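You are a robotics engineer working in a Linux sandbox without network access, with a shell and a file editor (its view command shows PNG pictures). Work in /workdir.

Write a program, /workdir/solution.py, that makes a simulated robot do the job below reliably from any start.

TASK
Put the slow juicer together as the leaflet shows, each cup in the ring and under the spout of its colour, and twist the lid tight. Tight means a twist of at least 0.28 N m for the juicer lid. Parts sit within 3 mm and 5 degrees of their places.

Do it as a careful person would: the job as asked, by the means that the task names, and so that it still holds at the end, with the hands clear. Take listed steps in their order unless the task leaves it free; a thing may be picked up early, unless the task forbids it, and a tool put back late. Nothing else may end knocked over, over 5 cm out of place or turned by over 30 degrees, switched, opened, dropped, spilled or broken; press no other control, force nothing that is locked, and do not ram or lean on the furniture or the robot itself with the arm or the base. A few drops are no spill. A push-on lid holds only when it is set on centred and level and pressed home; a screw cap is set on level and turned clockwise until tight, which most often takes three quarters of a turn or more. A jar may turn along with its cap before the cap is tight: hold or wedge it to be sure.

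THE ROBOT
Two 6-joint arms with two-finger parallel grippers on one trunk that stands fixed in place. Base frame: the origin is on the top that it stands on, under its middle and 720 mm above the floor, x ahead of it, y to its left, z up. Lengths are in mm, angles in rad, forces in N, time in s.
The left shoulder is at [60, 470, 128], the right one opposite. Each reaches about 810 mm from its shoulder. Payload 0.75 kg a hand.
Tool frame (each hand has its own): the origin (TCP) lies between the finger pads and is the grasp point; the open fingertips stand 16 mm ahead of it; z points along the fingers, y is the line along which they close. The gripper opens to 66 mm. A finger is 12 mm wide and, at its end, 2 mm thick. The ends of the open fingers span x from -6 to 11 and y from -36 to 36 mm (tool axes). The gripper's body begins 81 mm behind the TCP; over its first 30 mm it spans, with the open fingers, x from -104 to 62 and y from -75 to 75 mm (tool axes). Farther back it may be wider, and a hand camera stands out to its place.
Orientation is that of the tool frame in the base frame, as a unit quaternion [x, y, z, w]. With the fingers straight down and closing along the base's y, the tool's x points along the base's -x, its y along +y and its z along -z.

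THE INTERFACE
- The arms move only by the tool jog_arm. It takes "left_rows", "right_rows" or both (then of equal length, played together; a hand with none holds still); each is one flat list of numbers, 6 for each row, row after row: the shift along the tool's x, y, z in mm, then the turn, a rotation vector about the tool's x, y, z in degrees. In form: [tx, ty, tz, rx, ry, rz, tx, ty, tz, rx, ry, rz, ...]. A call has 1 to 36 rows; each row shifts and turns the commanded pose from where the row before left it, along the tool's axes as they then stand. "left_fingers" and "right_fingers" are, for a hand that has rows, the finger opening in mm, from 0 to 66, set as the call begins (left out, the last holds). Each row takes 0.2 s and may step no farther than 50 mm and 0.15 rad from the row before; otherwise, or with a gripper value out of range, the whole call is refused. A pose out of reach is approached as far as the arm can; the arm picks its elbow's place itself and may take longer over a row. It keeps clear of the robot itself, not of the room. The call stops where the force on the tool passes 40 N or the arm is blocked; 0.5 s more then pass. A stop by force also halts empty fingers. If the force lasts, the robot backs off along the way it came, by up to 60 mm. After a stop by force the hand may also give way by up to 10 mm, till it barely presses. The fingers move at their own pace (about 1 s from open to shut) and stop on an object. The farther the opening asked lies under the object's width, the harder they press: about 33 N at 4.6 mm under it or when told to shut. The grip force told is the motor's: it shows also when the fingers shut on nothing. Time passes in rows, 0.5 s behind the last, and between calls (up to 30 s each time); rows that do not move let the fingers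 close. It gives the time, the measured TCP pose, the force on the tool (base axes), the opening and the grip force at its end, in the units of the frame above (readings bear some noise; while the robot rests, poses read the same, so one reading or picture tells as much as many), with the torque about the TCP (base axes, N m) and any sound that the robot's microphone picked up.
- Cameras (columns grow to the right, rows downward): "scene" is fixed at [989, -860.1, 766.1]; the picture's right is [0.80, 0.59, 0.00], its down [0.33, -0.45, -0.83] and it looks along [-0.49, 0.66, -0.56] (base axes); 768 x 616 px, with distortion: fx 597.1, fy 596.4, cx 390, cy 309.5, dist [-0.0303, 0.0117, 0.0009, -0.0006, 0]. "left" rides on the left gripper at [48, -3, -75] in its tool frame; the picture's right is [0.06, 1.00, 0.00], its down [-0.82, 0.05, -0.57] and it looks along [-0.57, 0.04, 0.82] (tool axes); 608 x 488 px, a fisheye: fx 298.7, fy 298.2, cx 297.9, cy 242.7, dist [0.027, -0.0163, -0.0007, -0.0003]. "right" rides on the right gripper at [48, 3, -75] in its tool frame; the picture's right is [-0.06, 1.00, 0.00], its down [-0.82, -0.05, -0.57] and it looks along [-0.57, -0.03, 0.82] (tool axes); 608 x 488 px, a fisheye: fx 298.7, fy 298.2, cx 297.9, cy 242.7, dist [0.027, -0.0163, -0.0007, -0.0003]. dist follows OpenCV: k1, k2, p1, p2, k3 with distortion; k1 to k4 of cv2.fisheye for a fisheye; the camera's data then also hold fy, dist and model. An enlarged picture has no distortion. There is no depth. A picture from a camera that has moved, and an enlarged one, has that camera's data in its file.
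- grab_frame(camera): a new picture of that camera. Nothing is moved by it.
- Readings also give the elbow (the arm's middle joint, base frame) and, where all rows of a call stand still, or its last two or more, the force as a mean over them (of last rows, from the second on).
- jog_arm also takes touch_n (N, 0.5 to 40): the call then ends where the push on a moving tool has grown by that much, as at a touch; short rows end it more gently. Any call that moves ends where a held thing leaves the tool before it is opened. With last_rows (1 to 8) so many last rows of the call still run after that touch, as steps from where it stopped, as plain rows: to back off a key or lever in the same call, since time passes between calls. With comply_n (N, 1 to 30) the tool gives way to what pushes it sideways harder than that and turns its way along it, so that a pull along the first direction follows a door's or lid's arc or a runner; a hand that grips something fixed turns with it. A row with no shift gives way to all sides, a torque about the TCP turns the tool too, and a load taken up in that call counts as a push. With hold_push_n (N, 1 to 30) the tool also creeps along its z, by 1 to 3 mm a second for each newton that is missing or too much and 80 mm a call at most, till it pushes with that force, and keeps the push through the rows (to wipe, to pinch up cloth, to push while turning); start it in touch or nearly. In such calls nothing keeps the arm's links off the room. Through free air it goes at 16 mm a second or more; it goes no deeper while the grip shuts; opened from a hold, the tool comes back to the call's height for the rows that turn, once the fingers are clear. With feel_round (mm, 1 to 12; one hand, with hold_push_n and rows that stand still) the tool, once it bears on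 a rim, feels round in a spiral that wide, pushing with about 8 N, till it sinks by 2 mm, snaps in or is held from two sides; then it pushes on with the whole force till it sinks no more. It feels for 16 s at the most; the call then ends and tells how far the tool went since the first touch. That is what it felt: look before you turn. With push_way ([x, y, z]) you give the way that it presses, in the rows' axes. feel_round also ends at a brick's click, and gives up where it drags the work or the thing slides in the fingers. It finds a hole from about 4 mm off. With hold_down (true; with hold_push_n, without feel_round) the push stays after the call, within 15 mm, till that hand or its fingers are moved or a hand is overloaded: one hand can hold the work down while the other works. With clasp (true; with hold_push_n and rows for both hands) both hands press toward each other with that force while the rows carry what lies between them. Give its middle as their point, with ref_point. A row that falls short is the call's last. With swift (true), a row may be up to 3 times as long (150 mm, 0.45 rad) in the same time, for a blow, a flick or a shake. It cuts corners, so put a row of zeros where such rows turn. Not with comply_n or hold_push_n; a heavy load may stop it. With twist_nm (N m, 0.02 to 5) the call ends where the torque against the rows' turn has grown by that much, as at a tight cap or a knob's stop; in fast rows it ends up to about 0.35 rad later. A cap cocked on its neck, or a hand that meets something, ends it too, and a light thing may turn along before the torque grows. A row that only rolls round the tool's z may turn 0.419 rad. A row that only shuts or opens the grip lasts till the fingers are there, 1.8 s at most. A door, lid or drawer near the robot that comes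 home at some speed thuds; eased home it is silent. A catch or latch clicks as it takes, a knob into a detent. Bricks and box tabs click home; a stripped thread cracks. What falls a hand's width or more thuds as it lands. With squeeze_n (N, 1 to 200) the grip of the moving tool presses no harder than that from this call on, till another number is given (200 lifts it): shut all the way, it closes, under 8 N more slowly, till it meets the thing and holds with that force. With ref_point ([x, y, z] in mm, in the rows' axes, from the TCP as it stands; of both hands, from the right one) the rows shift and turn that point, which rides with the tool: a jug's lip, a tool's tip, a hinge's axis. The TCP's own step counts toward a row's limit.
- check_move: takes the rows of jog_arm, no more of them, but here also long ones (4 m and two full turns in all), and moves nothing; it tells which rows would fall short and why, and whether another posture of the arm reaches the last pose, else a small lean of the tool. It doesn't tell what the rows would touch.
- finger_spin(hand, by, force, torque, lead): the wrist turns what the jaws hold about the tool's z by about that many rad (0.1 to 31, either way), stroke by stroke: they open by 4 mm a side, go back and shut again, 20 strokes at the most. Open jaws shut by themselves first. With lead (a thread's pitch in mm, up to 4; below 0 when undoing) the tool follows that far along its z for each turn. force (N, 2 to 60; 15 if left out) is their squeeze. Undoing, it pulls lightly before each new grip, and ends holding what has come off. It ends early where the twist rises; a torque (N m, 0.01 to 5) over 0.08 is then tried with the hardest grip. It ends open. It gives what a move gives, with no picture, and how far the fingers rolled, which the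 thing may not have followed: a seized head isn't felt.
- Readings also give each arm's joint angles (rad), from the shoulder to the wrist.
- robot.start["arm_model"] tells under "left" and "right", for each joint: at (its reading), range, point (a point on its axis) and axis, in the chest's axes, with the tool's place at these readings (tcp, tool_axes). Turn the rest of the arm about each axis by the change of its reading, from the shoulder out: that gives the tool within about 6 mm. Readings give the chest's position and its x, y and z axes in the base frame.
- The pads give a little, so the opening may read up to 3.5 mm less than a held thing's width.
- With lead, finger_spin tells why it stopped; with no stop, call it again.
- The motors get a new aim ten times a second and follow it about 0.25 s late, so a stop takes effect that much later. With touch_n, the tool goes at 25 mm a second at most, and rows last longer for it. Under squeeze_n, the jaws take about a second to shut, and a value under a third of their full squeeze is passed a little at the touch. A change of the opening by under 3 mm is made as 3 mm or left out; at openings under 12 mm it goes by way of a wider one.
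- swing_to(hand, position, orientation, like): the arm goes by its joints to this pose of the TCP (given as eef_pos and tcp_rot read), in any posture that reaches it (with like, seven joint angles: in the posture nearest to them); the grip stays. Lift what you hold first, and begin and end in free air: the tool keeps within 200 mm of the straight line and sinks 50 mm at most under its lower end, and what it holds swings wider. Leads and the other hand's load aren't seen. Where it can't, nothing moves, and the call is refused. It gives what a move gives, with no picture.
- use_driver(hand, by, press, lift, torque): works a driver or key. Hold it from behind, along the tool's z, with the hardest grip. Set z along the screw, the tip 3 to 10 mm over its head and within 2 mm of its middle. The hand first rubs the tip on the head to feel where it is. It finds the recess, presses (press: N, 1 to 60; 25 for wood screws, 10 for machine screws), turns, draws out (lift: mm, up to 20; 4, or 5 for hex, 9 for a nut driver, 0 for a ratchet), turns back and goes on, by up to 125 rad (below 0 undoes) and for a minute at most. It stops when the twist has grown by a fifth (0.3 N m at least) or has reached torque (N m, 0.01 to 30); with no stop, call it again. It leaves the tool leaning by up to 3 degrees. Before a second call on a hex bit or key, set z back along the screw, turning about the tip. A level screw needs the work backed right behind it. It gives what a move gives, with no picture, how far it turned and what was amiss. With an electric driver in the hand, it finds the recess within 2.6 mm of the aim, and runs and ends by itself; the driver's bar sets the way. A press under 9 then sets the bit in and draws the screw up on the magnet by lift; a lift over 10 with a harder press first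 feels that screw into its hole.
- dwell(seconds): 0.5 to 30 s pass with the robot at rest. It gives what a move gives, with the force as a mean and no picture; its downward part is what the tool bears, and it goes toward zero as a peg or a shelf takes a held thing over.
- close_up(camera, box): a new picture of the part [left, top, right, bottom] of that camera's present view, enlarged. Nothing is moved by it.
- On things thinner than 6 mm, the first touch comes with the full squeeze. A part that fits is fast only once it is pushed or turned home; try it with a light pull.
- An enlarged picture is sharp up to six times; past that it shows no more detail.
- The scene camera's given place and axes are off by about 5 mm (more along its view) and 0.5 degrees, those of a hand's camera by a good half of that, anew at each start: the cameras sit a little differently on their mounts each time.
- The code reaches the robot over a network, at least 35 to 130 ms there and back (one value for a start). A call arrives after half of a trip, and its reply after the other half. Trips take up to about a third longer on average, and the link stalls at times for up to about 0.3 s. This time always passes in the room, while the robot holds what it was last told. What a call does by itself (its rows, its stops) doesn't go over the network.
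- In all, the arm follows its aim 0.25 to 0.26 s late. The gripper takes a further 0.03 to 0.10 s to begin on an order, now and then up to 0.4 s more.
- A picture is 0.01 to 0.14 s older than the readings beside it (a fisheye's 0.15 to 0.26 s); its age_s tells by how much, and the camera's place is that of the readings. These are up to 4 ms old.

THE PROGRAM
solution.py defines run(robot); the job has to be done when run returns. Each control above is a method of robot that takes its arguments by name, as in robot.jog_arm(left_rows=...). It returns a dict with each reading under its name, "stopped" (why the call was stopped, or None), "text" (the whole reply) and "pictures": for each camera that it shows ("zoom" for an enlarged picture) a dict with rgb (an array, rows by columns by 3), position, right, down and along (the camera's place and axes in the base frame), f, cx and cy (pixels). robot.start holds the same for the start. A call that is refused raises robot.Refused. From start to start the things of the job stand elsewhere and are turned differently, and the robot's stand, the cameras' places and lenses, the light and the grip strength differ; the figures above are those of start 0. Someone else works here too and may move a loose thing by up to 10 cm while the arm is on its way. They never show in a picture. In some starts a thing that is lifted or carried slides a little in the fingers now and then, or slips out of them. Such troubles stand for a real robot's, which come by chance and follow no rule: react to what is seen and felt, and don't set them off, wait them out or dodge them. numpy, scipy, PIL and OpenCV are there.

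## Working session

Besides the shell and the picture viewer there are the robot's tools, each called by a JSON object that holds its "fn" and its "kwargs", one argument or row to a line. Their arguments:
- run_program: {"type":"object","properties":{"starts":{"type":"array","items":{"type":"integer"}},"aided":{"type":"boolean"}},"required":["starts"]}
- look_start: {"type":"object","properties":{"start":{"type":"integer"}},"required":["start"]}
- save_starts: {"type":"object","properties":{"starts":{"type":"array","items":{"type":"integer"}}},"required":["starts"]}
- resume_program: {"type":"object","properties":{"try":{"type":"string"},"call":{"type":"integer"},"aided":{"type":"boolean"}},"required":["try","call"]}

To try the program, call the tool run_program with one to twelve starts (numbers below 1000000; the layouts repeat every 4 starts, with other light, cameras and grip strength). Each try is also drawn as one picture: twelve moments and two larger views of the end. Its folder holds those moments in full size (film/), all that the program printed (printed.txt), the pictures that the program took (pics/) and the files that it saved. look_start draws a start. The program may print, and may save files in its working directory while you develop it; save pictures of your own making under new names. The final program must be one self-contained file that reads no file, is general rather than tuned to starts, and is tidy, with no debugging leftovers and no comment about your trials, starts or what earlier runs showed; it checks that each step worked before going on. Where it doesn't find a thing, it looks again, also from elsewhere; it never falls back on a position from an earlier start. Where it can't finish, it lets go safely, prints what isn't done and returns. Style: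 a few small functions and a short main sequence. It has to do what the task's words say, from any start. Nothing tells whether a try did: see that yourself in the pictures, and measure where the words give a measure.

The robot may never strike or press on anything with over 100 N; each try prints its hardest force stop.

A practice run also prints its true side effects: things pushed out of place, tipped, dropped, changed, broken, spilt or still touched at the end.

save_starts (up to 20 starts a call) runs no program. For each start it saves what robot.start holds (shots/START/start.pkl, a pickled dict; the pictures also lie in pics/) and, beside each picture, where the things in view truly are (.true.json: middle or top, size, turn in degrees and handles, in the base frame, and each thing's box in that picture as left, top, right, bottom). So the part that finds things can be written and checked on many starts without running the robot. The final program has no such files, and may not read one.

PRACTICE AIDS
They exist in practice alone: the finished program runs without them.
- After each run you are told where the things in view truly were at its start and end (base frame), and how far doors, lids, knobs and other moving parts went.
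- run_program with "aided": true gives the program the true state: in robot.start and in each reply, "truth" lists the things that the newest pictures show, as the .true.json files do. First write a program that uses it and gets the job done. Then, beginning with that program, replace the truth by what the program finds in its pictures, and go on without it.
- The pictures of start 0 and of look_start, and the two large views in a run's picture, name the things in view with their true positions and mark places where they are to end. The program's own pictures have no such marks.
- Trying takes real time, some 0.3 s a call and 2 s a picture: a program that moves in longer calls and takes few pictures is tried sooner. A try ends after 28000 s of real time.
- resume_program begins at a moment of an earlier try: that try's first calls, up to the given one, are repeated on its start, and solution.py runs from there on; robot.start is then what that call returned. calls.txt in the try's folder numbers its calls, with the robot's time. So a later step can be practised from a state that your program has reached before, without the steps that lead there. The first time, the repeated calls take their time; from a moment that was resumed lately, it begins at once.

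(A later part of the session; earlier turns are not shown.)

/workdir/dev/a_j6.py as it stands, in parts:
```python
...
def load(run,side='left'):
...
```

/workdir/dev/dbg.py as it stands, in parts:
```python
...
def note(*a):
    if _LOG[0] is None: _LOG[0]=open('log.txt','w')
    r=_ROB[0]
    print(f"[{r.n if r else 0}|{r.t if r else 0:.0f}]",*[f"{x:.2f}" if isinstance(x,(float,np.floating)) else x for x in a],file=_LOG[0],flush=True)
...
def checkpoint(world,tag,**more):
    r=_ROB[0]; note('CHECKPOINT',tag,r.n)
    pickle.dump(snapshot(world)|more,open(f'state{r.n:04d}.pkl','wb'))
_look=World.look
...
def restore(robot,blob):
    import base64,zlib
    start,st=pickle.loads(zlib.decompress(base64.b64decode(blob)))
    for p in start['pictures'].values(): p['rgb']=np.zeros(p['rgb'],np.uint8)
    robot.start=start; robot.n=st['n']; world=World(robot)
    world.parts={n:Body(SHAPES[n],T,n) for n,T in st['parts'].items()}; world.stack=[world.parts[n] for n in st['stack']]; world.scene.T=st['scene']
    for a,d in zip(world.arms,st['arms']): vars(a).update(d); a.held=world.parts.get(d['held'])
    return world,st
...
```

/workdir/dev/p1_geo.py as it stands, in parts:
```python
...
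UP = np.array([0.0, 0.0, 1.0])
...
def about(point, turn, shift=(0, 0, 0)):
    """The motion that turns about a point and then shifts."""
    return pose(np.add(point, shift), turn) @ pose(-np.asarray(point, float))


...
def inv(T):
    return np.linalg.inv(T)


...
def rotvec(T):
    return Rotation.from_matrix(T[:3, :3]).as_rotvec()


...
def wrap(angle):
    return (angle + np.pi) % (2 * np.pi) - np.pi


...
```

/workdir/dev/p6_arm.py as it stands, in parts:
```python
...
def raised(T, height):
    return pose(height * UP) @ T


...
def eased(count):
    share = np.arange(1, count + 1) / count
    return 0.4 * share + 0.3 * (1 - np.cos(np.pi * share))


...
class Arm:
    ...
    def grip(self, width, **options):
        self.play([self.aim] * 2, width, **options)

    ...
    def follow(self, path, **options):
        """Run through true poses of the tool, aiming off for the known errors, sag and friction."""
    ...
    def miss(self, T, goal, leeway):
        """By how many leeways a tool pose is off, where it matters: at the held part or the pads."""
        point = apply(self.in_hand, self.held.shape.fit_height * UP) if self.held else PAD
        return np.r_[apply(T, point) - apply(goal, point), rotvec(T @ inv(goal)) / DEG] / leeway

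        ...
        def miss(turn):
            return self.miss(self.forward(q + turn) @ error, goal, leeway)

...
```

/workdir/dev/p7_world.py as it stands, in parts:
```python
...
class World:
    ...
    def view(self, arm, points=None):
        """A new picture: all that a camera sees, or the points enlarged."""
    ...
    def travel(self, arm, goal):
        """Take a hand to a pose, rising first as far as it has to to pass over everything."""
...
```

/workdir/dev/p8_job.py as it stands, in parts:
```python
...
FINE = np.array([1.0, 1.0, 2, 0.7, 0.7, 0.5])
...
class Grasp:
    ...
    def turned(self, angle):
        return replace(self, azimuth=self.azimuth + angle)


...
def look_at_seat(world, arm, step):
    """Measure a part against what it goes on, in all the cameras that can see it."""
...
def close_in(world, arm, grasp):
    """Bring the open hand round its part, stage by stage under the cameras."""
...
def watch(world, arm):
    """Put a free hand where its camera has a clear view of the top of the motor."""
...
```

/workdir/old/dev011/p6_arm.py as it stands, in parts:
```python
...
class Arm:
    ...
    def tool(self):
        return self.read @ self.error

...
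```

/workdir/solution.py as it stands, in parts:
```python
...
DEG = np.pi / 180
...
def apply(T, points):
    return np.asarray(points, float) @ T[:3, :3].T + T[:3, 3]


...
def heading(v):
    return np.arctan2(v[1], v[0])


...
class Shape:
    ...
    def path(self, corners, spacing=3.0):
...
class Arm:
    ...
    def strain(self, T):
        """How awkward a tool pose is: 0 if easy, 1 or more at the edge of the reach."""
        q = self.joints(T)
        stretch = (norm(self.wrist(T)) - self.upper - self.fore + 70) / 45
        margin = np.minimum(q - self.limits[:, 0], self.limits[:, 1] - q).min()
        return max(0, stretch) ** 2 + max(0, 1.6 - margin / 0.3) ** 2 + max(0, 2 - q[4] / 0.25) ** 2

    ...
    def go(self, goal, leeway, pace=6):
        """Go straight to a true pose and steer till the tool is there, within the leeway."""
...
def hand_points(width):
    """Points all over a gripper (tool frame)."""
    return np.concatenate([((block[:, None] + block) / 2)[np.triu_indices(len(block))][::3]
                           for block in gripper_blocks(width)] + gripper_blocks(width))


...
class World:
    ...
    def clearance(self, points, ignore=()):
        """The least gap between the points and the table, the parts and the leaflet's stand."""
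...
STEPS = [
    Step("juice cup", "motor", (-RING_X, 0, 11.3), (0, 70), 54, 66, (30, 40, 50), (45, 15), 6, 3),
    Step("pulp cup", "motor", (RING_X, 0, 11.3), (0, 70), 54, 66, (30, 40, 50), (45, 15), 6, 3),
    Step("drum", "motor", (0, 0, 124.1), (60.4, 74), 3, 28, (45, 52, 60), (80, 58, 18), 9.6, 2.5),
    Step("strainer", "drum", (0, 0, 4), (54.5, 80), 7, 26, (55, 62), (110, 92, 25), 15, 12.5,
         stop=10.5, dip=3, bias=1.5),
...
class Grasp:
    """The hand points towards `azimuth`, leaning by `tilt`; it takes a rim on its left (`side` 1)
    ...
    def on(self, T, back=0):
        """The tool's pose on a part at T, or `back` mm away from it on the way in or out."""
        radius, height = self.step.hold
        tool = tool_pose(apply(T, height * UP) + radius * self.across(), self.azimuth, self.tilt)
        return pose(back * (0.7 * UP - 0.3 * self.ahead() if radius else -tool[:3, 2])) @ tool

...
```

View /workdir/tmp/a.png

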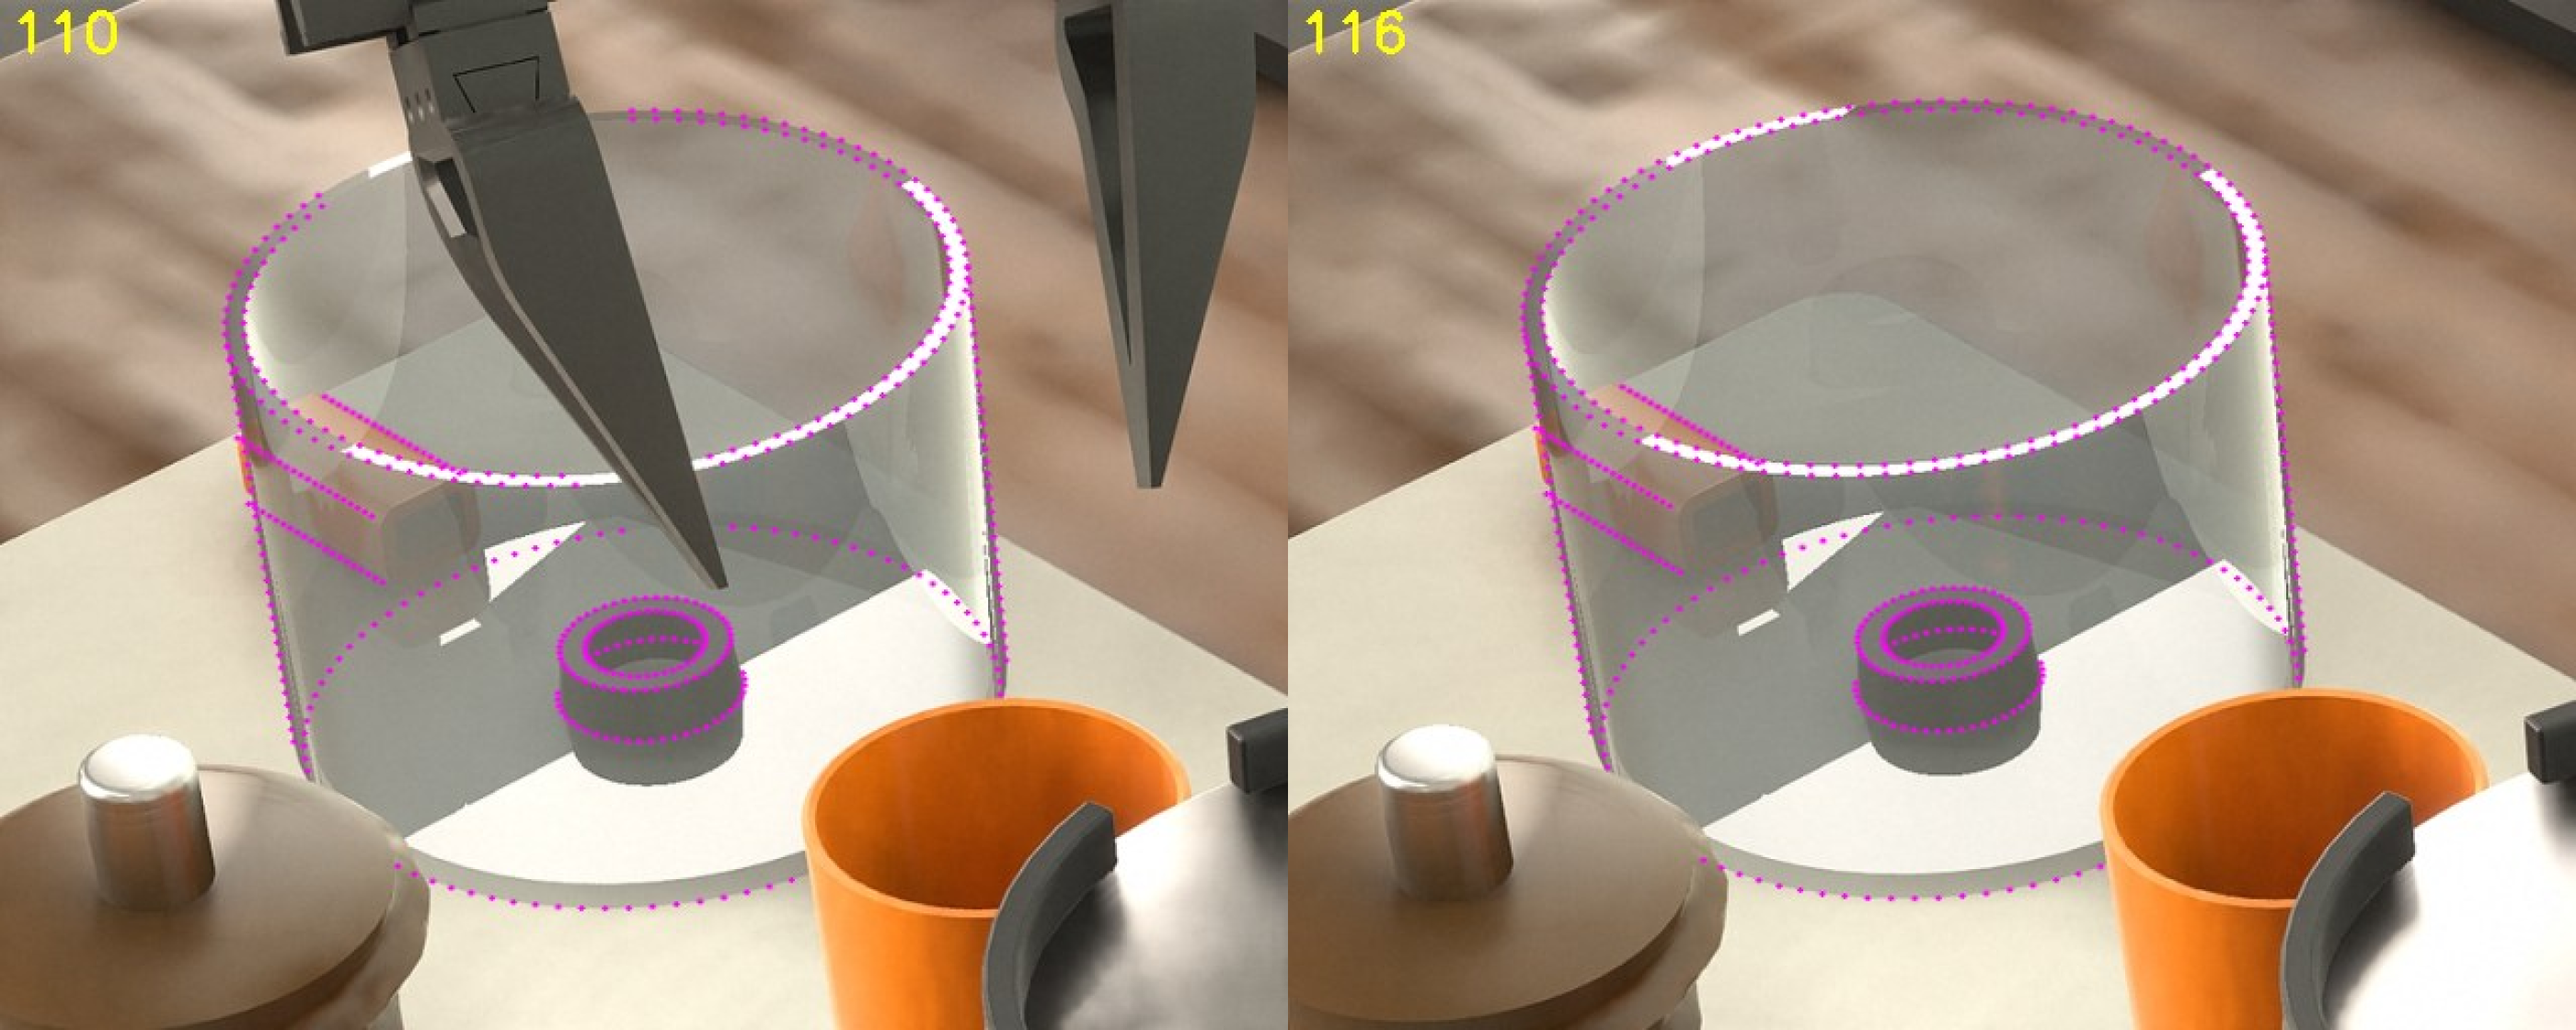

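```bash
cd /workdir; grep -v 'steer\|arrived' runs/015_start5/log.txt | cut -c1-190 | awk '/CHECKPOINT drum/{f=1} f' | head -170
```

```text
[123|147] CHECKPOINT drum 123
[124|147]  look drum s:91/ est [ -43.9 -321.     8.7    0. ] TRUE [ -43. -321.    8.    0.]
[124|147] PLAN drum 0.77 right 65.92 55.21 52.00 -1
[125|149] travel left gap 28 up 20.00 0.00 q [-0.9 -0.1  1.6 -0.   0.8  0. ] 0
[128|152]  look drum l:73/77,79,62,96 [3.  0.2] est [ -44.2 -320.7    8.     0. ] TRUE [ -43. -321.    8.    0.]
[129|155] travel right gap 28 up 20.00 0.00 q [-0.2  0.1  1.9  1.   1.2 -1.8] 0
[133|159]  look drum s:89/65|r:79/77,81,66,85,70 [1.4 0.4] [0.4 0. ] [0.5 0. ] est [ -44.1 -321.2    8.1    0. ] TRUE [ -43. -321.    8.    0.]
[137|163]  look drum s:91/65|r:79/55,70,99,68 [1.2 0.2] [0.6 0.1] [0.6 0. ] est [ -44.4 -321.1    7.6    0. ] TRUE [ -43. -321.    8.    0.]
[142|169]  look drum s:88/77|r:81/46,15,54 [0.2 0.2] [0.5 0.1] [0.4 0. ] est [ -44.4 -320.7    7.4    0. ] TRUE [ -42. -320.    8.    0.]
[145|171]  look drum s:88/73|r:79/50,11,61 [0.2 0. ] [0.1 0. ] [0.5 0. ] est [ -44.4 -320.6    7.3    0. ] TRUE [ -42. -320.    8.    0.]
[146|172] grasp miss [ 1.1  0.2  0.5 -0.7  0.  -0.5]
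[147|174] width 4.80
[150|176]  look drum s:77/76|r:58/44,99,60,64,51 [0.6 0.2] [4.  2.3] [0.7 0. ] est [ -45.9 -327.3   35.4    0.3] TRUE [ -44. -327.   35.    0.]
[150|176] travel right gap 27.13 up 180.00 11.52 q [ 0.6  0.4  1.1  0.3  0.8 -0.4] 0.01
[155|185]  look drum s:80/88,96,92|l:79/85,81,97|r:69/6,44 [0.8 0.2] [1.7 0.3] [3.1 3.4] [0.6 0. ] est [ -1.2  -1.6 203.7   0.4] TRUE [ -1.  -2. 204.   0.]
[155|185]   OFF drum [ 2.2 79.6  2.9] [-1.1 -1.9]
[167|197]  look drum s:79/80,93,92|l:70/74,74,97|r:67/29,50 [0.3 0. ] [0.8 0.2] [0.3 0.1] [0.5 0. ] est [ -1.2   3.5 145.9   0.5] TRUE [ -1.   3. 146.   1.]
[167|197]   OFF drum [ 3.9 21.8  0.5] [-0.9  3.8]
[171|203] CHECKPOINT lined up drum 171
[171|203]    lower 17.06 0
[172|204]    lower 17.42 3.09
[173|204]    lower 13.48 0.81
[174|206]    lower 12.59 2.47
[175|207]    lower 9.18 0.61
[176|208]    lower 8.26 2.12
[177|209]    lower 4.03 0.37
[178|210]    lower 1.95 0.34
[179|211]    lower 0.07 0.46
[180|213]    lower 0.17 2.87
[181|214]    lower 0.04 5.35
[182|215]    lower -0.19 7.67
[185|215]  look drum s:74/83,95,92|l:68/74,78,96|r:68/36,39 [0.3 0.1] [0.2 0.1] [0.1 0.3] [0.7 0. ] est [  1.    2.3 126.    2.1] TRUE [  1.   2. 123.   2.]
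[185|215]   OFF drum [1.1 1.9 2.1] [0.  1.1]
[191|221]  look drum s:79/85,97,92|l:73/73,80,96|r:72/60,58 [0.1 0. ] [0.6 0.2] [0.7 1. ] [0.7 0. ] est [ -0.2   0.5 123.8   0.1] TRUE [  0.   0. 125.   0.]
[191|221]   OFF drum [ 0.6 -0.3  1. ] [-0.2  0.5]
[191|221] CHECKPOINT strainer 191
[192|221]  look strainer s:92/ est [ 60.4 284.    6.3   0. ] TRUE [ 59. 283.   8.   0.]
[192|221] PLAN strainer 1.71 left -55.54 -60.68 62.00 1
[193|224] travel right gap 28 up 20.00 0.00 q [ 0.8 -0.3  1.8  0.   0.8 -0. ] 0
[196|228]  look drum r:62/73,74,72,70,79,65,97 [2.5 0.3] est [ -0.2   0.5 123.8   0.1] TRUE [  0.   0. 125.   0.]
[197|230] travel left gap 28 up 0.00 0.00 q [-0.1  0.3  1.7 -1.3  0.8  1.7] 0
[201|235]  look strainer s:92/96,97,81|l:99/86,70,77,75 [2.4 0.7] [1.3 0. ] [0.5 0. ] est [ 60.6 283.4   7.1   0. ] TRUE [ 59. 283.   8.   0.]
[205|239]  look strainer s:91/93,97,84|l:92/82,85,80,71 [1.3 0.4] [1. 0.] [0.2 0. ] est [ 60.3 284.    6.4   0. ] TRUE [ 59. 283.   8.   0.]
[212|246]  look strainer s:90/99,99,83|l:87/81,95,41 [0.6 0.4] [0.2 0. ] [0.3 0. ] est [ 60.4 283.9   6.5   0. ] TRUE [ 59. 283.   8.   0.]
[212|246] grasp miss [-0.5 -1.3 -2.8  0.6  0.7 -0.6]
[213|249] width 6.20
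[216|251]  look strainer s:91/82,99,75|l:87/75,77 [0.4 0.1] [1.  0.5] [0.6 0. ] est [ 59.1 284.5  34.1   0.1] TRUE [ 58. 284.  36.   0.]
[216|251] travel left gap 12.35 up 180.00 0.00 q [-0.7  0.6  0.8 -0.4  0.8  0.5] 0.98
[221|259]  look strainer s:94/82,82,88,92|r:86/77,65,96,72|l:83/78 [1.1 0.2] [2.6 0.7] [0.1 0.3] [0.7 0. ] [0.2 0.1] est [  2.7   3.6 239.3   3. ] TRUE [  3.   3. 236.   3.]
[221|259]   OFF strainer [  3.1 111.4   3. ] [4.7 4.1]
[227|266]  look strainer s:90/85,81,96,97|r:89/77,62,96,74|l:85/62,87 [0.3 0.1] [0.6 0.2] [0.1 0.1] [0.7 0. ] [0.2 0.2] est [  2.5   1.  152.4   2.9] TRUE [  3.   1. 150.   3.]
[227|266]   OFF strainer [ 1.5 24.5  2.9] [4.5 1.6]
[227|266] CHECKPOINT lined up strainer 227
[227|266]    lower 24.55 0
[228|269]    lower 21.80 1.67
[229|270]    lower 18.04 0.23
[230|271]    lower 16.75 1.34
[231|272]    lower 14.76 0.78
[232|272]    lower 13.05 0.75
[233|274]    lower 12.68 1.84
[234|275]    lower 13.02 4.43
[235|276]    lower 13.03 6.84
[236|277]    lower 13.10 9.35
[239|277]  look strainer s:87/82,82,92,95|r:86/76,60,93,77|l:84/58,76 [0.1 0. ] [0.4 0.1] [0.1 0.3] [0.9 0. ] [0.5 0.1] est [ -0.1  -0.1 139.8   1.5] TRUE [  0.   0. 140.   1.]
[239|277]   OFF strainer [ 1.  12.   1.5] [ 0.8 -0.7]
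[245|283]  look strainer s:86/86,82,99,93|r:81/74,69,94,77|l:91/53,83 [0.2 0. ] [1.  0.2] [0.8 0.4] [1.1 0. ] [0.4 0.1] est [  0.6   1.2 127.8   0.2] TRUE [  1.   1. 129.   0.]
[245|283]   OFF strainer [0.5 0.  0.2] [0.6 0.2]
[245|283] CHECKPOINT auger 245
[246|283]  look auger s:79/ est [  85.  -244.4    5.3    0. ] TRUE [  87. -244.    8.    0.]
[246|283] PLAN auger 0.92 right 49.82 75.57 55.00 1
[247|287] travel left gap 28 up 0.00 0.00 q [-0.9 -0.1  1.6 -0.   0.8  0. ] 0
[250|290]  look drum l:65/86,78,57,96,60 [2.1 0.6] est [  0.1   0.9 123.8   0. ] TRUE [  0.   1. 125.   0.]
[251|292] travel right gap 28 up 0.00 0.00 q [ 0.   0.1  1.9  1.1  0.7 -1.6] 0
[255|296]  look auger s:80/|r:76/85,78,56,81,77,62 [1.3 0.4] [1.8 0. ] [0.7 0. ] est [  84.9 -244.7    6.8    0. ] TRUE [  87. -244.    8.    0.]
[258|300]  look auger s:81/|r:69/88,61,86 [0.4 0.2] [1.2 0. ] [0.6 0. ] est [  85.7 -244.3    6.     0. ] TRUE [  87. -244.    8.    0.]
[263|306]  look auger s:85/|r:63/72,80 [1.  0.6] [0.6 0. ] [0.4 0. ] est [  85.5 -244.5    5.5    0. ] TRUE [  87. -244.    8.    0.]
[267|308]  look auger s:79/|r:61/69,80 [0.3 0.2] [0.4 0. ] [0.7 0. ] est [  85.6 -244.3    5.1    0. ] TRUE [  87. -244.    8.    0.]
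[269|311] grasp miss [-0.3  0.4  0.  -0.7  0.6  0.4]
[270|313] width 17.20
[273|315]  look auger s:69/73|r:58/85,86 [0.6 0.6] [0.9 1.3] [0.5 0. ] est [  79.  -244.1   29.1    0.3] TRUE [  81. -245.   31.    1.]
[273|315] travel right gap 21.79 up 180.00 0.00 q [ 0.6  0.4  1.   0.6  1.1 -0.8] 0.37
[278|322]  look auger s:76/84,85,83,97|l:67/81,82,73,72,96|r:57/66,65 [0.6 0.2] [2.7 0.9] [0.1 0.4] [0.7 0. ] [0.1 0. ] est [ -2.    0.1 244.2   0.7] TRUE [ -2.   0. 244.   1.]
[278|322]   OFF auger [  1.7 105.2   0.7] [-1.7 -0.3]
[286|330]  look auger s:78/88,83,81,94|l:69/81,76,68,77,92|r:53/89,85 [0.4 0. ] [0.6 0.5] [0.2 0.7] [0.9 0. ] [0.2 0.1] est [ -2.9  -0.1 183.    0.3] TRUE [ -3.   0. 184.   0.]
[286|330]   OFF auger [ 3.  44.   0.3] [-3.  -0.2]
[288|334] CHECKPOINT lined up auger 288
[288|334]    lower 42.43 0
[289|336]    lower 40.84 2.20
[290|336]    lower 36.21 0.04
[291|337]    lower 35.71 2.03
[292|338]    lower 33.24 1.03
[293|339]    lower 32.55 2.84
[294|340]    lower 28.58 0.68
[295|341]    lower 26.22 0.41
[296|342]    lower 26.45 3.13
[297|343]    lower 26.30 5.50
[298|344]    lower 26.10 7.81
[301|344]  look auger s:75/87,80,80,95|l:76/81,73,69,75,96|r:57/86,89 [0.2 0. ] [0.3 0.1] [0.3 0.5] [0.5 0. ] [0.1 0. ] est [ -0.4   0.3 166.8   1. ] TRUE [  0.   0. 167.   1.]
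[301|344]   OFF auger [ 0.3 27.8  1. ] [0.2 0.1]
[302|347]    lower 26.02 2.50
[303|348]    lower 26.07 5.05
[304|349]    lower 26.08 7.56
[307|349]  look auger s:80/86,79,80,97|l:76/81,74,69,81,93|r:57/87,91 [0.1 0. ] [0.2 0.1] [0.2 0.2] [0.4 0. ] [0. 0.] est [ -0.6   0.1 166.8   0.5] TRUE [  0.   0. 167.   1.]
[307|349]   OFF auger [ 0.3 27.8  0.5] [-0.2  0.2]
[308|351]    lower 26.12 2.43
[309|353]    lower 26.17 4.98
[310|355]    lower 25.98 7.30
[313|355]  look auger s:72/85,84,81,95|l:73/79,74,69,79,96|r:55/83,82 [0. 0.] [0.3 0. ] [0.1 0.7] [0.4 0. ] [0. 0.] est [ -0.7  -0.  166.8   0.8] TRUE [  0.   0. 168.   1.]
[313|355]   OFF auger [ 0.5 27.8  0.8] [-0.3  0.4]
[314|357]    lower 26.08 2.30
[315|360]    lower 25.95 4.68
[316|362]    lower 26.11 7.36
[319|362]  look auger s:71/85,83,82,95|l:76/80,75,71,80,93|r:58/85,89 [0. 0.] [0.2 0.1] [0.2 1.5] [0.4 0. ] [0. 0.] est [ -0.9  -0.  166.7   1.4] TRUE [ -1.   0. 167.   1.]
[319|362]   OFF auger [ 0.5 27.7  1.4] [-0.   0.5]
[320|365]    lower 26.05 2.38
[321|368]    lower 25.92 4.75
[322|371]    lower 25.80 7.15
[325|371]  look auger s:72/88,82,82,94|l:71/79,75,71,78,96|r:62/87,91 [0.3 0. ] [0.2 0.1] [0.1 1.3] [0.5 0. ] [0. 0.] est [ -0.5  -0.1 166.5   1. ] TRUE [  0.   0. 167.   1.]
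[325|371]   OFF auger [ 0.4 27.5  1. ] [0.  0.4]
[326|374]    lower 25.86 2.25
[327|378]    lower 25.63 4.53
[328|380]    lower 25.60 7.02
[331|380]  look auger s:74/84,83,82,94|l:73/81,75,71,80,96|r:60/91,89 [0.1 0. ] [0.3 0. ] [0.3 1.5] [0.6 0. ] [0. 0.] est [ -0.7  -0.7 166.4   1.4] TRUE [  0.  -1. 166.   1.]
[331|380]   OFF auger [ 0.1 27.4  1.4] [ 0.1 -0.1]
[332|384]    lower 25.61 2.14
[333|387]    lower 25.29 4.32
[334|390]    lower 25.06 6.60
[335|393]    lower 25.08 9.12
[338|393]  look auger s:69/84,83,79,94|l:76/79,74,71,79,96|r:55/88,91 [0. 0.] [0.3 0.1] [0.1 0.5] [0.5 0. ] [0. 0.] est [ -0.5  -0.5 165.8   1.3] TRUE [  0.  -1. 166.   1.]
[338|393]   OFF auger [ 0.2 26.8  1.3] [0.2 0.1]
[339|396]    lower 25.02 3.18
[340|400]    lower 17.94 0.00
[341|402]    lower 12.26 0.16
[342|405]    lower 5.50 0.00
[343|407]    lower 3.98 0.49
[344|409]    lower 2.48 0.74
[345|411]    lower 2.18 2.94
[346|413]    lower 2.07 5.34
[347|415]    lower 2.25 7.99
[350|415]  look auger s:73/86,86,78,99,93|l:86/78,80,70,89,88|r:63/17,84,83 [0.1 0. ] [0.4 0.1] [0.4 1.1] [1.3 0. ] [0. 0.] est [ -1.1  -0.6 142.9   2.3] TRUE [ -1.  -1. 142.   2.]
[350|415]   OFF auger [0.5 3.9 2.3] [0.4 0.2]
[352|420] TEXT ["right hand out of reach, approached as far as the arm can: row 1 (row 1: the arm can't take that pose from this posture; short by 0.0 mm and 0.087 rad)"]
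[356|422]  look auger s:75/83,84,77,94,93|l:81/76,73,70,84,99|r:66/66,66,61,87,49 [0.1 0. ] [0.8 0.6] [1.3 0.2] [0.4 0. ] [1.9 0.1] est [  0.1  -0.  137.7   0.2] TRUE [  0.   0. 139.   0.]
[356|422]   OFF auger [ 0.1 -1.3  0.2] [ 0.  -0.1]
[356|422] CHECKPOINT lid 356
[357|422]  look lid s:86/ est [-74.9 398.3   9.7   0. ] TRUE [-79. 399.   8.   0.]
[357|422] PLAN lid 1.08 left -68.12 -70.78 70.00 1
[358|426] travel right gap 28 up 40.00 0.00 q [ 0.8 -0.3  1.8  0.   0.8 -0. ] 0
[361|429]  BADLOOK drum r:59/75,81,75,75,68,77,95 [2.1 0.4] est [ -0.7  -0.8 123.6   0.1] TRUE [ -1.  -1. 125.   0.]
[361|429]  BADLOOK drum r:57/75,81,74,75,68,77,95 [2.2 0.4] est [ -0.7  -0.8 123.6   0.1] TRUE [ -1.  -1. 125.   0.]
[362|433] travel left gap 28 up 0.00 20.00 q [ 0.5  0.   2.3 -1.3  1.4  2.4] 0
[366|440]  look lid s:84/83|l:70/79,65,66,77,67,91 [4.7 0.8] [0.9 0. ] [0.5 0. ] est [-75.5 399.2   8.6   0. ] TRUE [-79. 399.   8.   0.]
[370|444]  look lid s:83/84|l:72/64,64,74,58,65,94 [1.3 0.2] [0.9 0. ] [0.2 0. ] est [-75.2 398.7   9.3   0. ] TRUE [-79. 399.   8.   0.]
[374|449]  look lid s:83/85|l:66/53,55,70,62,54,74 [1.3 0.1] [0.9 0. ] [0. 0.] est [-74.8 398.1   9.9   0. ] TRUE [-79. 399.   8.   0.]
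[374|449] grasp miss [ 1.2 -0.1  0.   0.2 -0.1  0.2]
[375|452] width 47.20
[378|454]  look lid s:87/86|l:64/47,57,83,75,52,84 [1.3 0.2] [1.6 0.2] [0.1 0. ] est [-75.3 398.5  39.3   0.7] TRUE [-79. 399.  37.   1.]
[378|454] travel left gap 15.54 up 180.00 0.00 q [-0.8  0.5  1.  -0.8  0.6  0.9] 0.12
[383|465]  look lid s:86/79,83,82,96,72|r:69/77,75,67,85,74,76|l:58/ [1.3 0.3] [3.2 0.7] [0.1 0.5] [1.6 0. ] [0.1 0.1] est [ -5.6   1.1 251.3   1.9] TRUE [ -5.   1. 250.   2.]
[383|465]   OFF lid [ 4.2 49.6  1.9] [-3.5  2.3]
[393|476]  look lid s:84/85,77,65,94,63|r:77/72,77,63,83,65|l:62/75,79,78 [0.1 0. ] [0.4 0.2] [0.  0.3] [1.6 0. ] [0.1 0.1] est [ -2.8  -3.3 219.3   2.3] TRUE [ -3.  -4. 217.   2.]
[393|476]   OFF lid [ 1.7 17.6  2.3] [-0.7 -1.5]
[393|476] CHECKPOINT lined up lid 393
[393|476]    lower 17.64 0
[394|478]    lower 18.37 6.73
[395|479]    lower 12.87 3.63
[396|480]    lower 10.26 1.75
[397|482]    lower 9.36 3.35
[398|483]    lower 7.67 2.08
[399|484]    lower 6.86 3.78
```

```bash
cd /workdir; grep -v 'steer\|arrived' runs/015_start5/log.txt | cut -c1-190 | awk '/^\[399\|/{f=1} f' | head -100
```

```text
[399|484]    lower 6.86 3.78
[400|485]    lower 8.37 7.80
[403|485]  look lid s:87/85,73,54,97,50|r:76/69,65,57,80,59|l:59/67,43,71 [0.2 0.1] [0.3 0.1] [0.1 0.2] [1.4 0. ] [0.1 0.1] est [ -2.   -2.7 209.    1.7] TRUE [ -2.  -3. 208.   2.]
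[403|485]   OFF lid [1.1 7.4 1.7] [-0.6 -0.9]
[404|488]    lower 8.47 7.84
[407|488]  look lid s:88/82,75,58,95,56|r:77/76,65,54,78,53|l:64/65,50,61 [0.1 0. ] [0.3 0.1] [0. 0.] [1.4 0. ] [0. 0.] est [ -2.7  -1.9 209.    2.2] TRUE [ -2.  -2. 207.   2.]
[407|488]   OFF lid [0.9 7.5 2.2] [-0.9  0.1]
[408|491]    lower 5.23 2.31
[409|493]    lower 6.44 6.03
[410|494]    lower 5.93 8.03
[413|494]  look lid s:86/86,73,58,97,60|r:77/76,64,49,80,54|l:69/70,64,51 [0.2 0. ] [0.1 0. ] [0.1 0.1] [1.4 0. ] [0.1 0. ] est [ -1.7  -1.4 206.3   1.3] TRUE [ -1.  -2. 206.   1.]
[413|494]   OFF lid [0.6 4.7 1.3] [-0.5  0.3]
[414|497]    lower 4.14 6.41
[415|499]    lower 4.43 9.23
[418|499]  look lid s:88/86,71,54,95,56|r:79/75,66,55,82,62|l:63/69,61,64 [0.1 0. ] [0.3 0.1] [0.1 0.1] [1.4 0. ] [0. 0.] est [ -0.3  -0.7 204.7   1.2] TRUE [  0.  -1. 205.   1.]
[418|499]   OFF lid [1.1 3.1 1.2] [0.5 1. ]
[419|502]    lower 3.46 8.55
[422|502]  look lid s:86/84,68,58,96,57|r:77/74,64,52,78,64|l:67/71,59,68 [0.1 0. ] [0.2 0.1] [0.  0.1] [1.7 0. ] [0. 0.] est [ -1.7  -0.9 203.7   1.2] TRUE [ -1.  -1. 203.   1.]
[422|502]   OFF lid [1.1 2.2 1.2] [-0.8  0.8]
[428|510]  look lid s:89/87,67,61,93,48|r:78/75,58,44,83,51|l:67/58,49,73 [0.2 0.1] [0.8 0.3] [1.3 0.3] [1.6 0. ] [1.1 0.1] est [ -1.4  -0.1 200.8   0. ] TRUE [ -1.   0. 202.   0.]
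[428|510]   OFF lid [ 0.1 -0.8  0. ] [ 0.1 -0. ]
[428|510] CHECKPOINT twist 428
[428|510] CHECKPOINT pusher 428
[429|510]  look pusher s:86/ est [-87.8 258.    8.9   0. ] TRUE [-91. 259.   8.   0.]
[429|510] PLAN pusher 1.48 left -87.43 -70.79 80.00 1
[431|514] travel left gap 28 up 0.00 40.00 q [ 0.   0.2  2.2 -1.5  1.4  2.4] 0
[435|519]  look pusher s:88/75,86,62,93,53|l:57/80,52,68,86,59 [0.9 0.4] [2. 0.] [0.7 0. ] est [-88.9 259.7   6.3   0. ] TRUE [-91. 259.   8.   0.]
[438|523]  look pusher s:85/77,86,67,89,53|l:59/81,64,73,74,77,16 [1.1 0.3] [0.2 0. ] [0.8 0. ] est [-88.8 259.6   6.5   0. ] TRUE [-91. 259.   8.   0.]
[441|527]  look pusher s:86/75,85,63,89,59|l:59/75,40,69,72,93 [1.5 0.4] [0.6 0. ] [0.9 0. ] est [-89.1 259.9   6.1   0. ] TRUE [-91. 259.   8.   0.]
[441|527] grasp miss [ 0.9 -0.   1.7 -0.1 -0.4  0.5]
[442|530] width 30.40
[445|532]  look pusher s:82/73,86,53,76,43|l:64/70,69,68,82 [0.4 0.3] [2.4 1.5] [0.6 0. ] est [-88.5 259.4  38.6   1.6] TRUE [-90. 258.  40.   0.]
[445|532] travel left gap 9.28 up 180.00 0.00 q [-0.8  0.4  1.  -1.   0.6  1.1] 0.34
[450|540]  look pusher s:82/58,72,86,62,95,51|r:63/55,58,76,44,71,64|l:70/ [0.1 0.1] [1.8 0.9] [0.3 0.7] [1.3 0. ] [0.1 0. ] est [ -2.9   0.5 318.4   4.1] TRUE [ -3.   0. 318.   5.]
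[450|540]   OFF pusher [ 2.  85.6  4.1] [1.3 1.5]
[455|549] CHECKPOINT lined up pusher 455
[455|549]    lower 63.75 0
[456|550]    lower 58.02 0.16
[457|551]    lower 56.64 1.27
[458|552]    lower 54.14 0.64
[459|552]    lower 51.40 0.18
[460|554]    lower 50.84 2.26
[461|554]    lower 48.58 1.28
[462|556]    lower 46.95 1.09
[463|557]    lower 46.24 2.89
[464|558]    lower 43.69 1.41
[465|559]    lower 37.59 0.67
[466|560]    lower 32.75 0.90
[467|562]    lower 23.06 0.00
[468|563]    lower 20.10 1.52
[469|564]    lower 16.42 1.89
[470|566]    lower 11.68 1.57
[471|567]    lower 6.34 1.14
[472|568]    lower 3.85 0.58
[473|570]    lower 2.47 1.70
[474|572]    lower 1.44 3.14
[475|574]    lower 1.70 5.86
[476|575]    lower 1.87 8.55
[479|575]  look pusher s:74/67,58,85,64,94,39|r:58/27,55,79,36,85,21|l:58/61 [0.3 0.1] [1.1 0.3] [0.6 1.3] [1.8 0. ] [0.4 0.2] est [ -2.    0.9 233.2   2.4] TRUE [ -2.   1. 235.   2.]
[479|575]   OFF pusher [1.4 0.3 2.4] [ 1.2 -0.7]
[485|582]  look pusher s:75/64,63,91,60,96,45|r:61/34,58,78,42,90,19|l:65/82,57 [0.2 0. ] [0.9 0.3] [1.6 0.4] [1.3 0. ] [0.2 0.2] est [ -1.1  -0.5 232.6   0.4] TRUE [ -1.  -1. 235.   0.]
[485|582]   OFF pusher [ 1.  -0.3  0.4] [ 0.7 -0.8]
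[485|582] travel left gap 28 up 0.00 0.00 q [ 0.  -0.4  1.6  0.   1.7  0. ] 0.01
[487|592] travel right gap 28 up 0.00 0.00 q [ 0.  -0.4  1.6  0.   1.7  0. ] 0.01
[489|596] cpu 102.65
```

View /workdir/runs/015_start5/film.png

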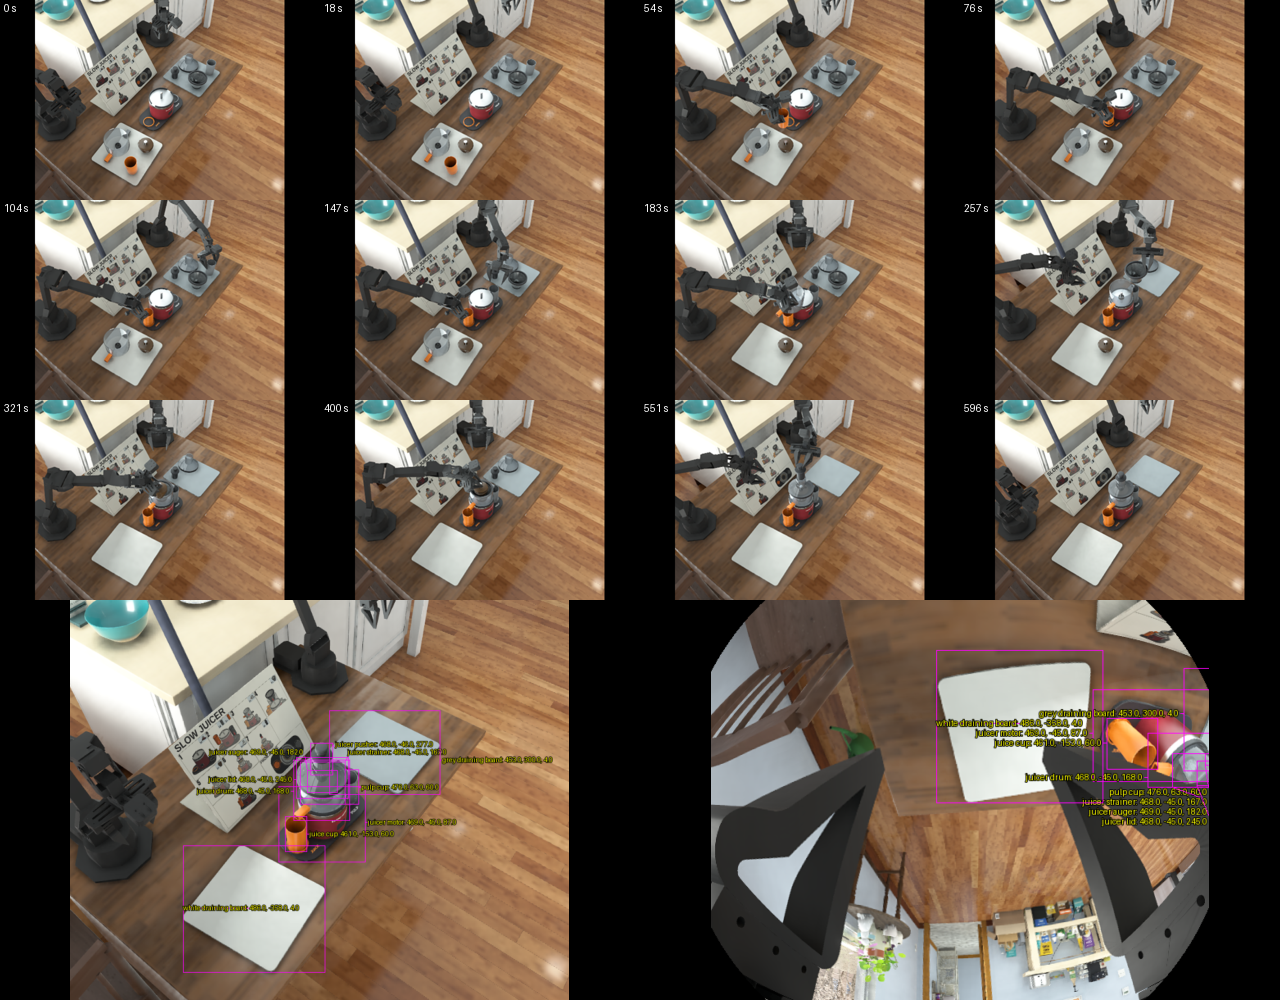

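```bash
cd /workdir; cat dev/lib.py | head -60; cat > dev/resume.py <<'E'
"""resume.py RUN N MAIN: build solution.py that restores state N of that run and calls go(world, st) from MAIN."""
import sys,pickle,zlib,base64,glob,os,py_compile
run,n,main=sys.argv[1],int(sys.argv[2]),sys.argv[3]
d='/workdir/runs/'+run
st=pickle.load(open(f'{d}/state{n:04d}.pkl','rb')); st['n']=n
s=run.split('start')[1].split('_')[0]
rec=pickle.load(open(d+'/rec.pkl','rb'))
start=st.get('start') or rec[0][2]
import numpy as np
start=dict(start); start.pop('truth',None); start['pictures']={c:dict(p,rgb={'scene':(616,768,3)}.get(c,(488,608,3))) for c,p in start['pictures'].items()}
blob=base64.b64encode(zlib.compress(pickle.dumps((start,st)))).decode()
src=''.join(open(f).read() for f in sorted(glob.glob('/workdir/dev/p[1-9]_*.py')))+open('/workdir/dev/'+main).read()
src+=f'\nBLOB={blob!r}\ndef run(robot):\n    go(*restore(robot,BLOB))\n'+open('/workdir/dev/dbg.py').read()
open('/workdir/solution.py','w').write(src); py_compile.compile('/workdir/solution.py',doraise=True); print('built',len(src))
E
sed -i "s/pickle.dump(snapshot(world)|more,open/pickle.dump(snapshot(world)|more|{'start':bare(r.start)},open/" dev/dbg.py
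cat >> dev/dbg.py <<'E'
def bare(o): return {x:({c:{y:z for y,z in p.items() if y!='rgb'} for c,p in v.items()} if x=='pictures' else v) for x,v in o.items()}
E
cat > tmp/t.py <<'E'
import sys; sys.path.insert(0,'/workdir/dev')
import pickle,glob,numpy as np
src=''.join(open(f).read() for f in sorted(glob.glob('/workdir/dev/p[1-9]_*.py')))+'\ndef run(r): pass\n'+open('/workdir/dev/dbg.py').read()
exec(src)
class R: pass
r=R(); d='/workdir/runs/015_start5'
st=pickle.load(open(d+'/state0428.pkl','rb')); st['n']=428
start=pickle.load(open(d+'/rec.pkl','rb'))[0][2]
print([ (c,list(p)) for c,p in start['pictures'].items()][:1], start['truth'][7])
start['pictures']={c:dict(p,rgb={'scene':(616,768,3)}.get(c,(488,608,3))) for c,p in start['pictures'].items()}
import base64,zlib
world,st=restore(r,base64.b64encode(zlib.compress(pickle.dumps((start,st)))))
lid=world.parts['lid']
for arm in world.arms:
  h=heading(lid.T[:3,3]-arm.shoulder); print(arm.side,h/DEG)
  for tilt in (30,40,50,60,70,80,90):
    print(tilt,' '.join(f"{min(arm.strain(Grasp(STEPS[5],h+a*DEG,tilt*DEG,1).on(lid.T)),9.9):.1f}" for a in range(-80,81,10)),'|',' '.join(f"{world.clearance(apply(Grasp(STEPS[5],h+a*DEG,tilt*DEG,1).on(lid.T),hand_points(66)),[lid]):.0f}" for a in range(-80,81,20)))
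E
python3 tmp/t.py
```

```text
import glob,pickle,sys,time,json
sys.path.insert(0,'/workdir/dev')
for f in sorted(glob.glob('/workdir/dev/p[1-8]*.py')): exec(compile(open(f).read(),f,'exec'))
from mont import mont
def note(*a): print(*[f"{x:.2f}" if isinstance(x,(float,np.floating)) else x for x in a])
def show(*a): pass
np.set_printoptions(precision=2,suppress=True,linewidth=200)
def overlay(view,bodies,others=(),crop=None,col=(0,255,0),scale=1):
    im=cv2.cvtColor(view.rgb,cv2.COLOR_RGB2BGR).copy()
    if scale!=1: im=cv2.resize(im,None,fx=scale,fy=scale,interpolation=cv2.INTER_CUBIC)
    allp=[]
    for b in bodies:
        _,px,_=visible_edges(view,b,list(bodies)+list(others)); px=(px+.5)*scale-.5; allp.append(px)
        for p in px: cv2.circle(im,(int(round(p[0]*16)),int(round(p[1]*16))),16,col,-1,cv2.LINE_AA,4)
    if crop:
        p=np.concatenate(allp); c=(p.min(0)+p.max(0))/2; h=max((np.ptp(p[:,0]))/1.25,np.ptp(p[:,1]))/2*crop
        s=614/(2*h)
        im=cv2.warpAffine(im,np.array([[s,0,384-s*c[0]],[0,s,307-s*c[1]]]),(768,614),flags=cv2.INTER_LINEAR)
    return im
def nm(t): return t['name'].replace('juicer ','')
def truth_pose(t): return pose([*t['centre'][:2],t['foot_top_z'][0]],UP*t['yaw']*DEG)

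def pics(run):
    """call number -> picture dict with rgb"""
    rec=pickle.load(open(f'/workdir/runs/{run}/rec.pkl','rb'))
    files=sorted(f for f in glob.glob(f'/workdir/runs/{run}/pics/*.png') if '/000_' not in f)
    calls=[n for n,(k,a,o) in enumerate(rec) if n and o.get('pictures')]
    return rec,dict(zip(calls,files))
def pic(rec,files,n):
    p=dict(list(rec[n][2]['pictures'].values())[0]); p['rgb']=cv2.imread(files[n])[...,::-1].copy(); return p

def mkview(d):
    v=View.__new__(View); v.T=d['T'].copy(); v.focal,v.middle,v.model,v.dist=d['focal'],d['middle'],d['model'],d['dist']
    v.rgb=cv2.imread(d['file'])[...,::-1].copy(); v.size=np.array(v.rgb.shape[1::-1]); v.blurs={}; v.maps={}; v.tone=np.log(v.rgb.astype('f')+40); return v
def looks(run): return {l['n']:l for l in pickle.load(open(f'/workdir/tmp/looks_{run}.pkl','rb'))}
[('scene', ['position', 'right', 'down', 'along', 'f', 'cx', 'cy', 'fy', 'dist', 'model', 'age_s'])] {'name': 'juicer lid', 'centre': [390.0, 354.0, 51.0], 'size': [133.0, 131.0, 85.0], 'yaw': 90.0, 'tilt': 0, 'foot_top_z': [8.0, 93.0]}
left -50.79190091878244
30 9.9 9.9 9.9 9.9 9.6 8.4 7.5 7.0 6.8 7.0 7.5 8.4 9.6 9.9 9.9 9.9 9.9 | 28 28 28 28 28 28 28 28 28
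40 9.9 9.9 9.9 8.3 6.5 5.2 4.3 3.8 3.7 3.8 4.3 5.2 6.5 8.3 9.9 9.9 9.9 | 28 28 28 28 28 28 28 28 28
50 9.9 9.9 8.3 5.9 4.1 1.9 1.2 0.8 0.7 0.8 1.2 1.9 4.1 5.9 8.3 9.9 9.9 | 29 29 29 29 29 29 29 29 29
60 9.9 9.7 6.5 4.1 1.5 0.6 0.2 0.1 0.0 0.1 0.2 0.6 1.5 4.1 6.5 9.7 9.9 | 30 30 30 30 30 30 30 30 30
70 9.9 8.2 5.0 1.9 0.6 0.1 0.0 0.5 1.4 0.5 0.0 0.1 0.6 1.9 5.0 8.2 9.9 | 31 31 31 31 31 31 31 31 31
80 9.9 7.4 4.2 1.0 0.1 0.0 0.0 0.9 6.3 0.9 0.0 0.0 0.1 1.0 4.2 7.4 9.9 | 32 32 32 32 32 32 32 32 32
90 9.9 6.9 3.2 0.6 0.0 0.0 0.0 0.1 3.8 0.1 0.0 0.0 0.0 0.6 3.2 6.9 9.9 | 31 30 30 30 30 30 31 31 31
right 45.6525945199545
30 9.6 7.8 6.2 4.9 4.0 2.4 1.8 1.5 1.4 1.5 1.8 2.4 4.0 4.9 6.2 7.8 9.6 | 28 28 28 28 28 28 28 28 28
40 8.5 6.3 4.5 2.2 1.2 0.7 0.3 0.2 0.2 0.2 0.3 0.7 1.2 2.2 4.5 6.3 8.5 | 28 28 28 28 28 28 28 28 28
50 7.5 5.0 2.2 0.9 0.3 0.0 0.0 0.0 0.0 0.0 0.0 0.0 0.3 0.9 2.2 5.0 7.5 | 29 29 29 29 29 29 29 29 29
60 6.4 3.9 1.2 0.3 0.0 0.0 0.0 0.0 0.2 0.0 0.0 0.0 0.0 0.3 1.2 3.9 6.4 | 30 30 30 30 30 30 30 30 30
70 5.5 2.2 0.5 0.0 0.0 0.0 0.0 0.9 2.5 0.9 0.0 0.0 0.0 0.0 0.5 2.2 5.5 | 31 31 31 31 31 31 31 31 31
80 5.0 1.5 0.2 0.0 0.0 0.0 0.0 0.6 5.1 0.6 0.0 0.0 0.0 0.0 0.2 1.5 4.9 | 32 32 32 32 32 32 32 32 32
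90 4.7 1.0 0.0 0.0 0.0 0.0 0.0 0.1 3.6 0.1 0.0 0.0 0.0 0.0 0.0 1.0 4.7 | 30 31 31 31 31 31 31 31 30
```

```bash
cd /workdir; cat > dev/x6.py <<'E'


def truth(world, tag):
    world.view(None)
    t = world.robot.truth
    note("TRUTH", tag, *[(n, t[n]['yaw'], t[n]['centre'], t[n].get('tilt')) for n in ('lid', 'drum', 'motor')])


def go(world, st):
    left, arm = world.arms
    lid, step = world.parts["lid"], STEPS[5]
    watch(world, left)
    middle = heading(lid.T[:3, 3] - arm.shoulder)
    grasp = Grasp(step, middle + 35 * DEG, 52 * DEG, 1)
    world.travel(arm, raised(grasp.on(lid.T, 65), 20))
    close_in(world, arm, grasp)
    truth(world, "start")
    for stroke in range(7):
        arm.grip(0)
        note("width", arm.width, "torque", arm.torque * 100, arm.force)
        checkpoint(world, "stroke")
        axis, start = lid.T[:3, 3], arm.tool
        path = [about(axis, -a * DEG * UP, -min(a / 3, 3) * UP) @ start for a in np.arange(2, 71, 2)]
        stop = arm.follow(path, may_stop=True, twist_nm=0.45)
        note("stroke", stroke, stop, "turned", rotvec(arm.tool @ inv(start)) / DEG, "torque", arm.torque * 100, arm.force, arm.miss(arm.tool, path[-1], 1))
        truth(world, "after")
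        arm.grip(66)
        note("open", "torque", arm.torque * 100, arm.force, arm.miss(arm.tool, path[-1], 1))
        if not look_at_seat(world, arm, step):
            note("unseen")
        now = wrap(heading(arm.tool[:, 2]) - grasp.azimuth)
        arm.follow([grasp.turned(s * now).on(lid.T) for s in 1 - eased(int(abs(now) / DEG / 4) + 1)])
        look_at_seat(world, arm, step)
        arm.go(grasp.on(lid.T), 2 * FINE)
        truth(world, "back")
E
python3 dev/resume.py 015_start5 428 x6.py
```

```text
built 78338
```

{"fn": "resume_program", "kwargs": {
  "try": "015_start5",
  "call": 428,
  "aided": true
}}

```text
start 5: the program ran to its end; ended at 548 s after 25 calls; force stops 0; side effects: none; picture: runs/016_start5/film.png
truly, at the start (base frame, mm): juicer motor middle [469.0, -45.0, 87.0], turned 86.0 degrees; juice cup middle [572.0, -418.0, 56.0], turned 97.0 degrees; pulp cup middle [537.0, 378.0, 56.0], turned 90.0 degrees; juicer drum middle [426.0, -366.0, 51.0], turned 97.0 degrees; juicer strainer middle [528.0, 238.0, 46.0], turned 90.0 degrees; juicer auger middle [556.0, -289.0, 51.0], turned 97.0 degrees; juicer pusher middle [378.0, 214.0, 50.0], turned 90.0 degrees; juicer lid middle [390.0, 354.0, 51.0], turned 90.0 degrees; juicer leaflet middle [173.0, -33.0, 133.0], turned 92.0 degrees; grey draining board middle [453.0, 300.0, 4.0], turned 90.0 degrees; white draining board middle [486.0, -358.0, 4.0], turned 97.0 degrees
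truly, at the end (base frame, mm): juicer motor middle [469.0, -45.0, 87.0], turned 86.0 degrees; juice cup middle [461.0, -153.0, 60.0], turned 161.0 degrees; pulp cup middle [476.0, 63.0, 60.0], turned 35.0 degrees; juicer drum middle [470.0, -47.0, 171.0], turned 84.0 degrees; juicer strainer middle [470.0, -47.0, 170.0], turned 85.0 degrees; juicer auger middle [469.0, -46.0, 185.0], turned 86.0 degrees; juicer pusher middle [378.0, 214.0, 50.0], turned 90.0 degrees; juicer lid middle [469.0, -51.0, 245.0], turned 5.0 degrees; juicer leaflet middle [173.0, -33.0, 133.0], turned 92.0 degrees; grey draining board middle [453.0, 300.0, 4.0], turned 90.0 degrees; white draining board middle [486.0, -358.0, 4.0], turned 97.0 degrees
EXC Refused('row 1 steps farther than a row can; nothing moved')
```

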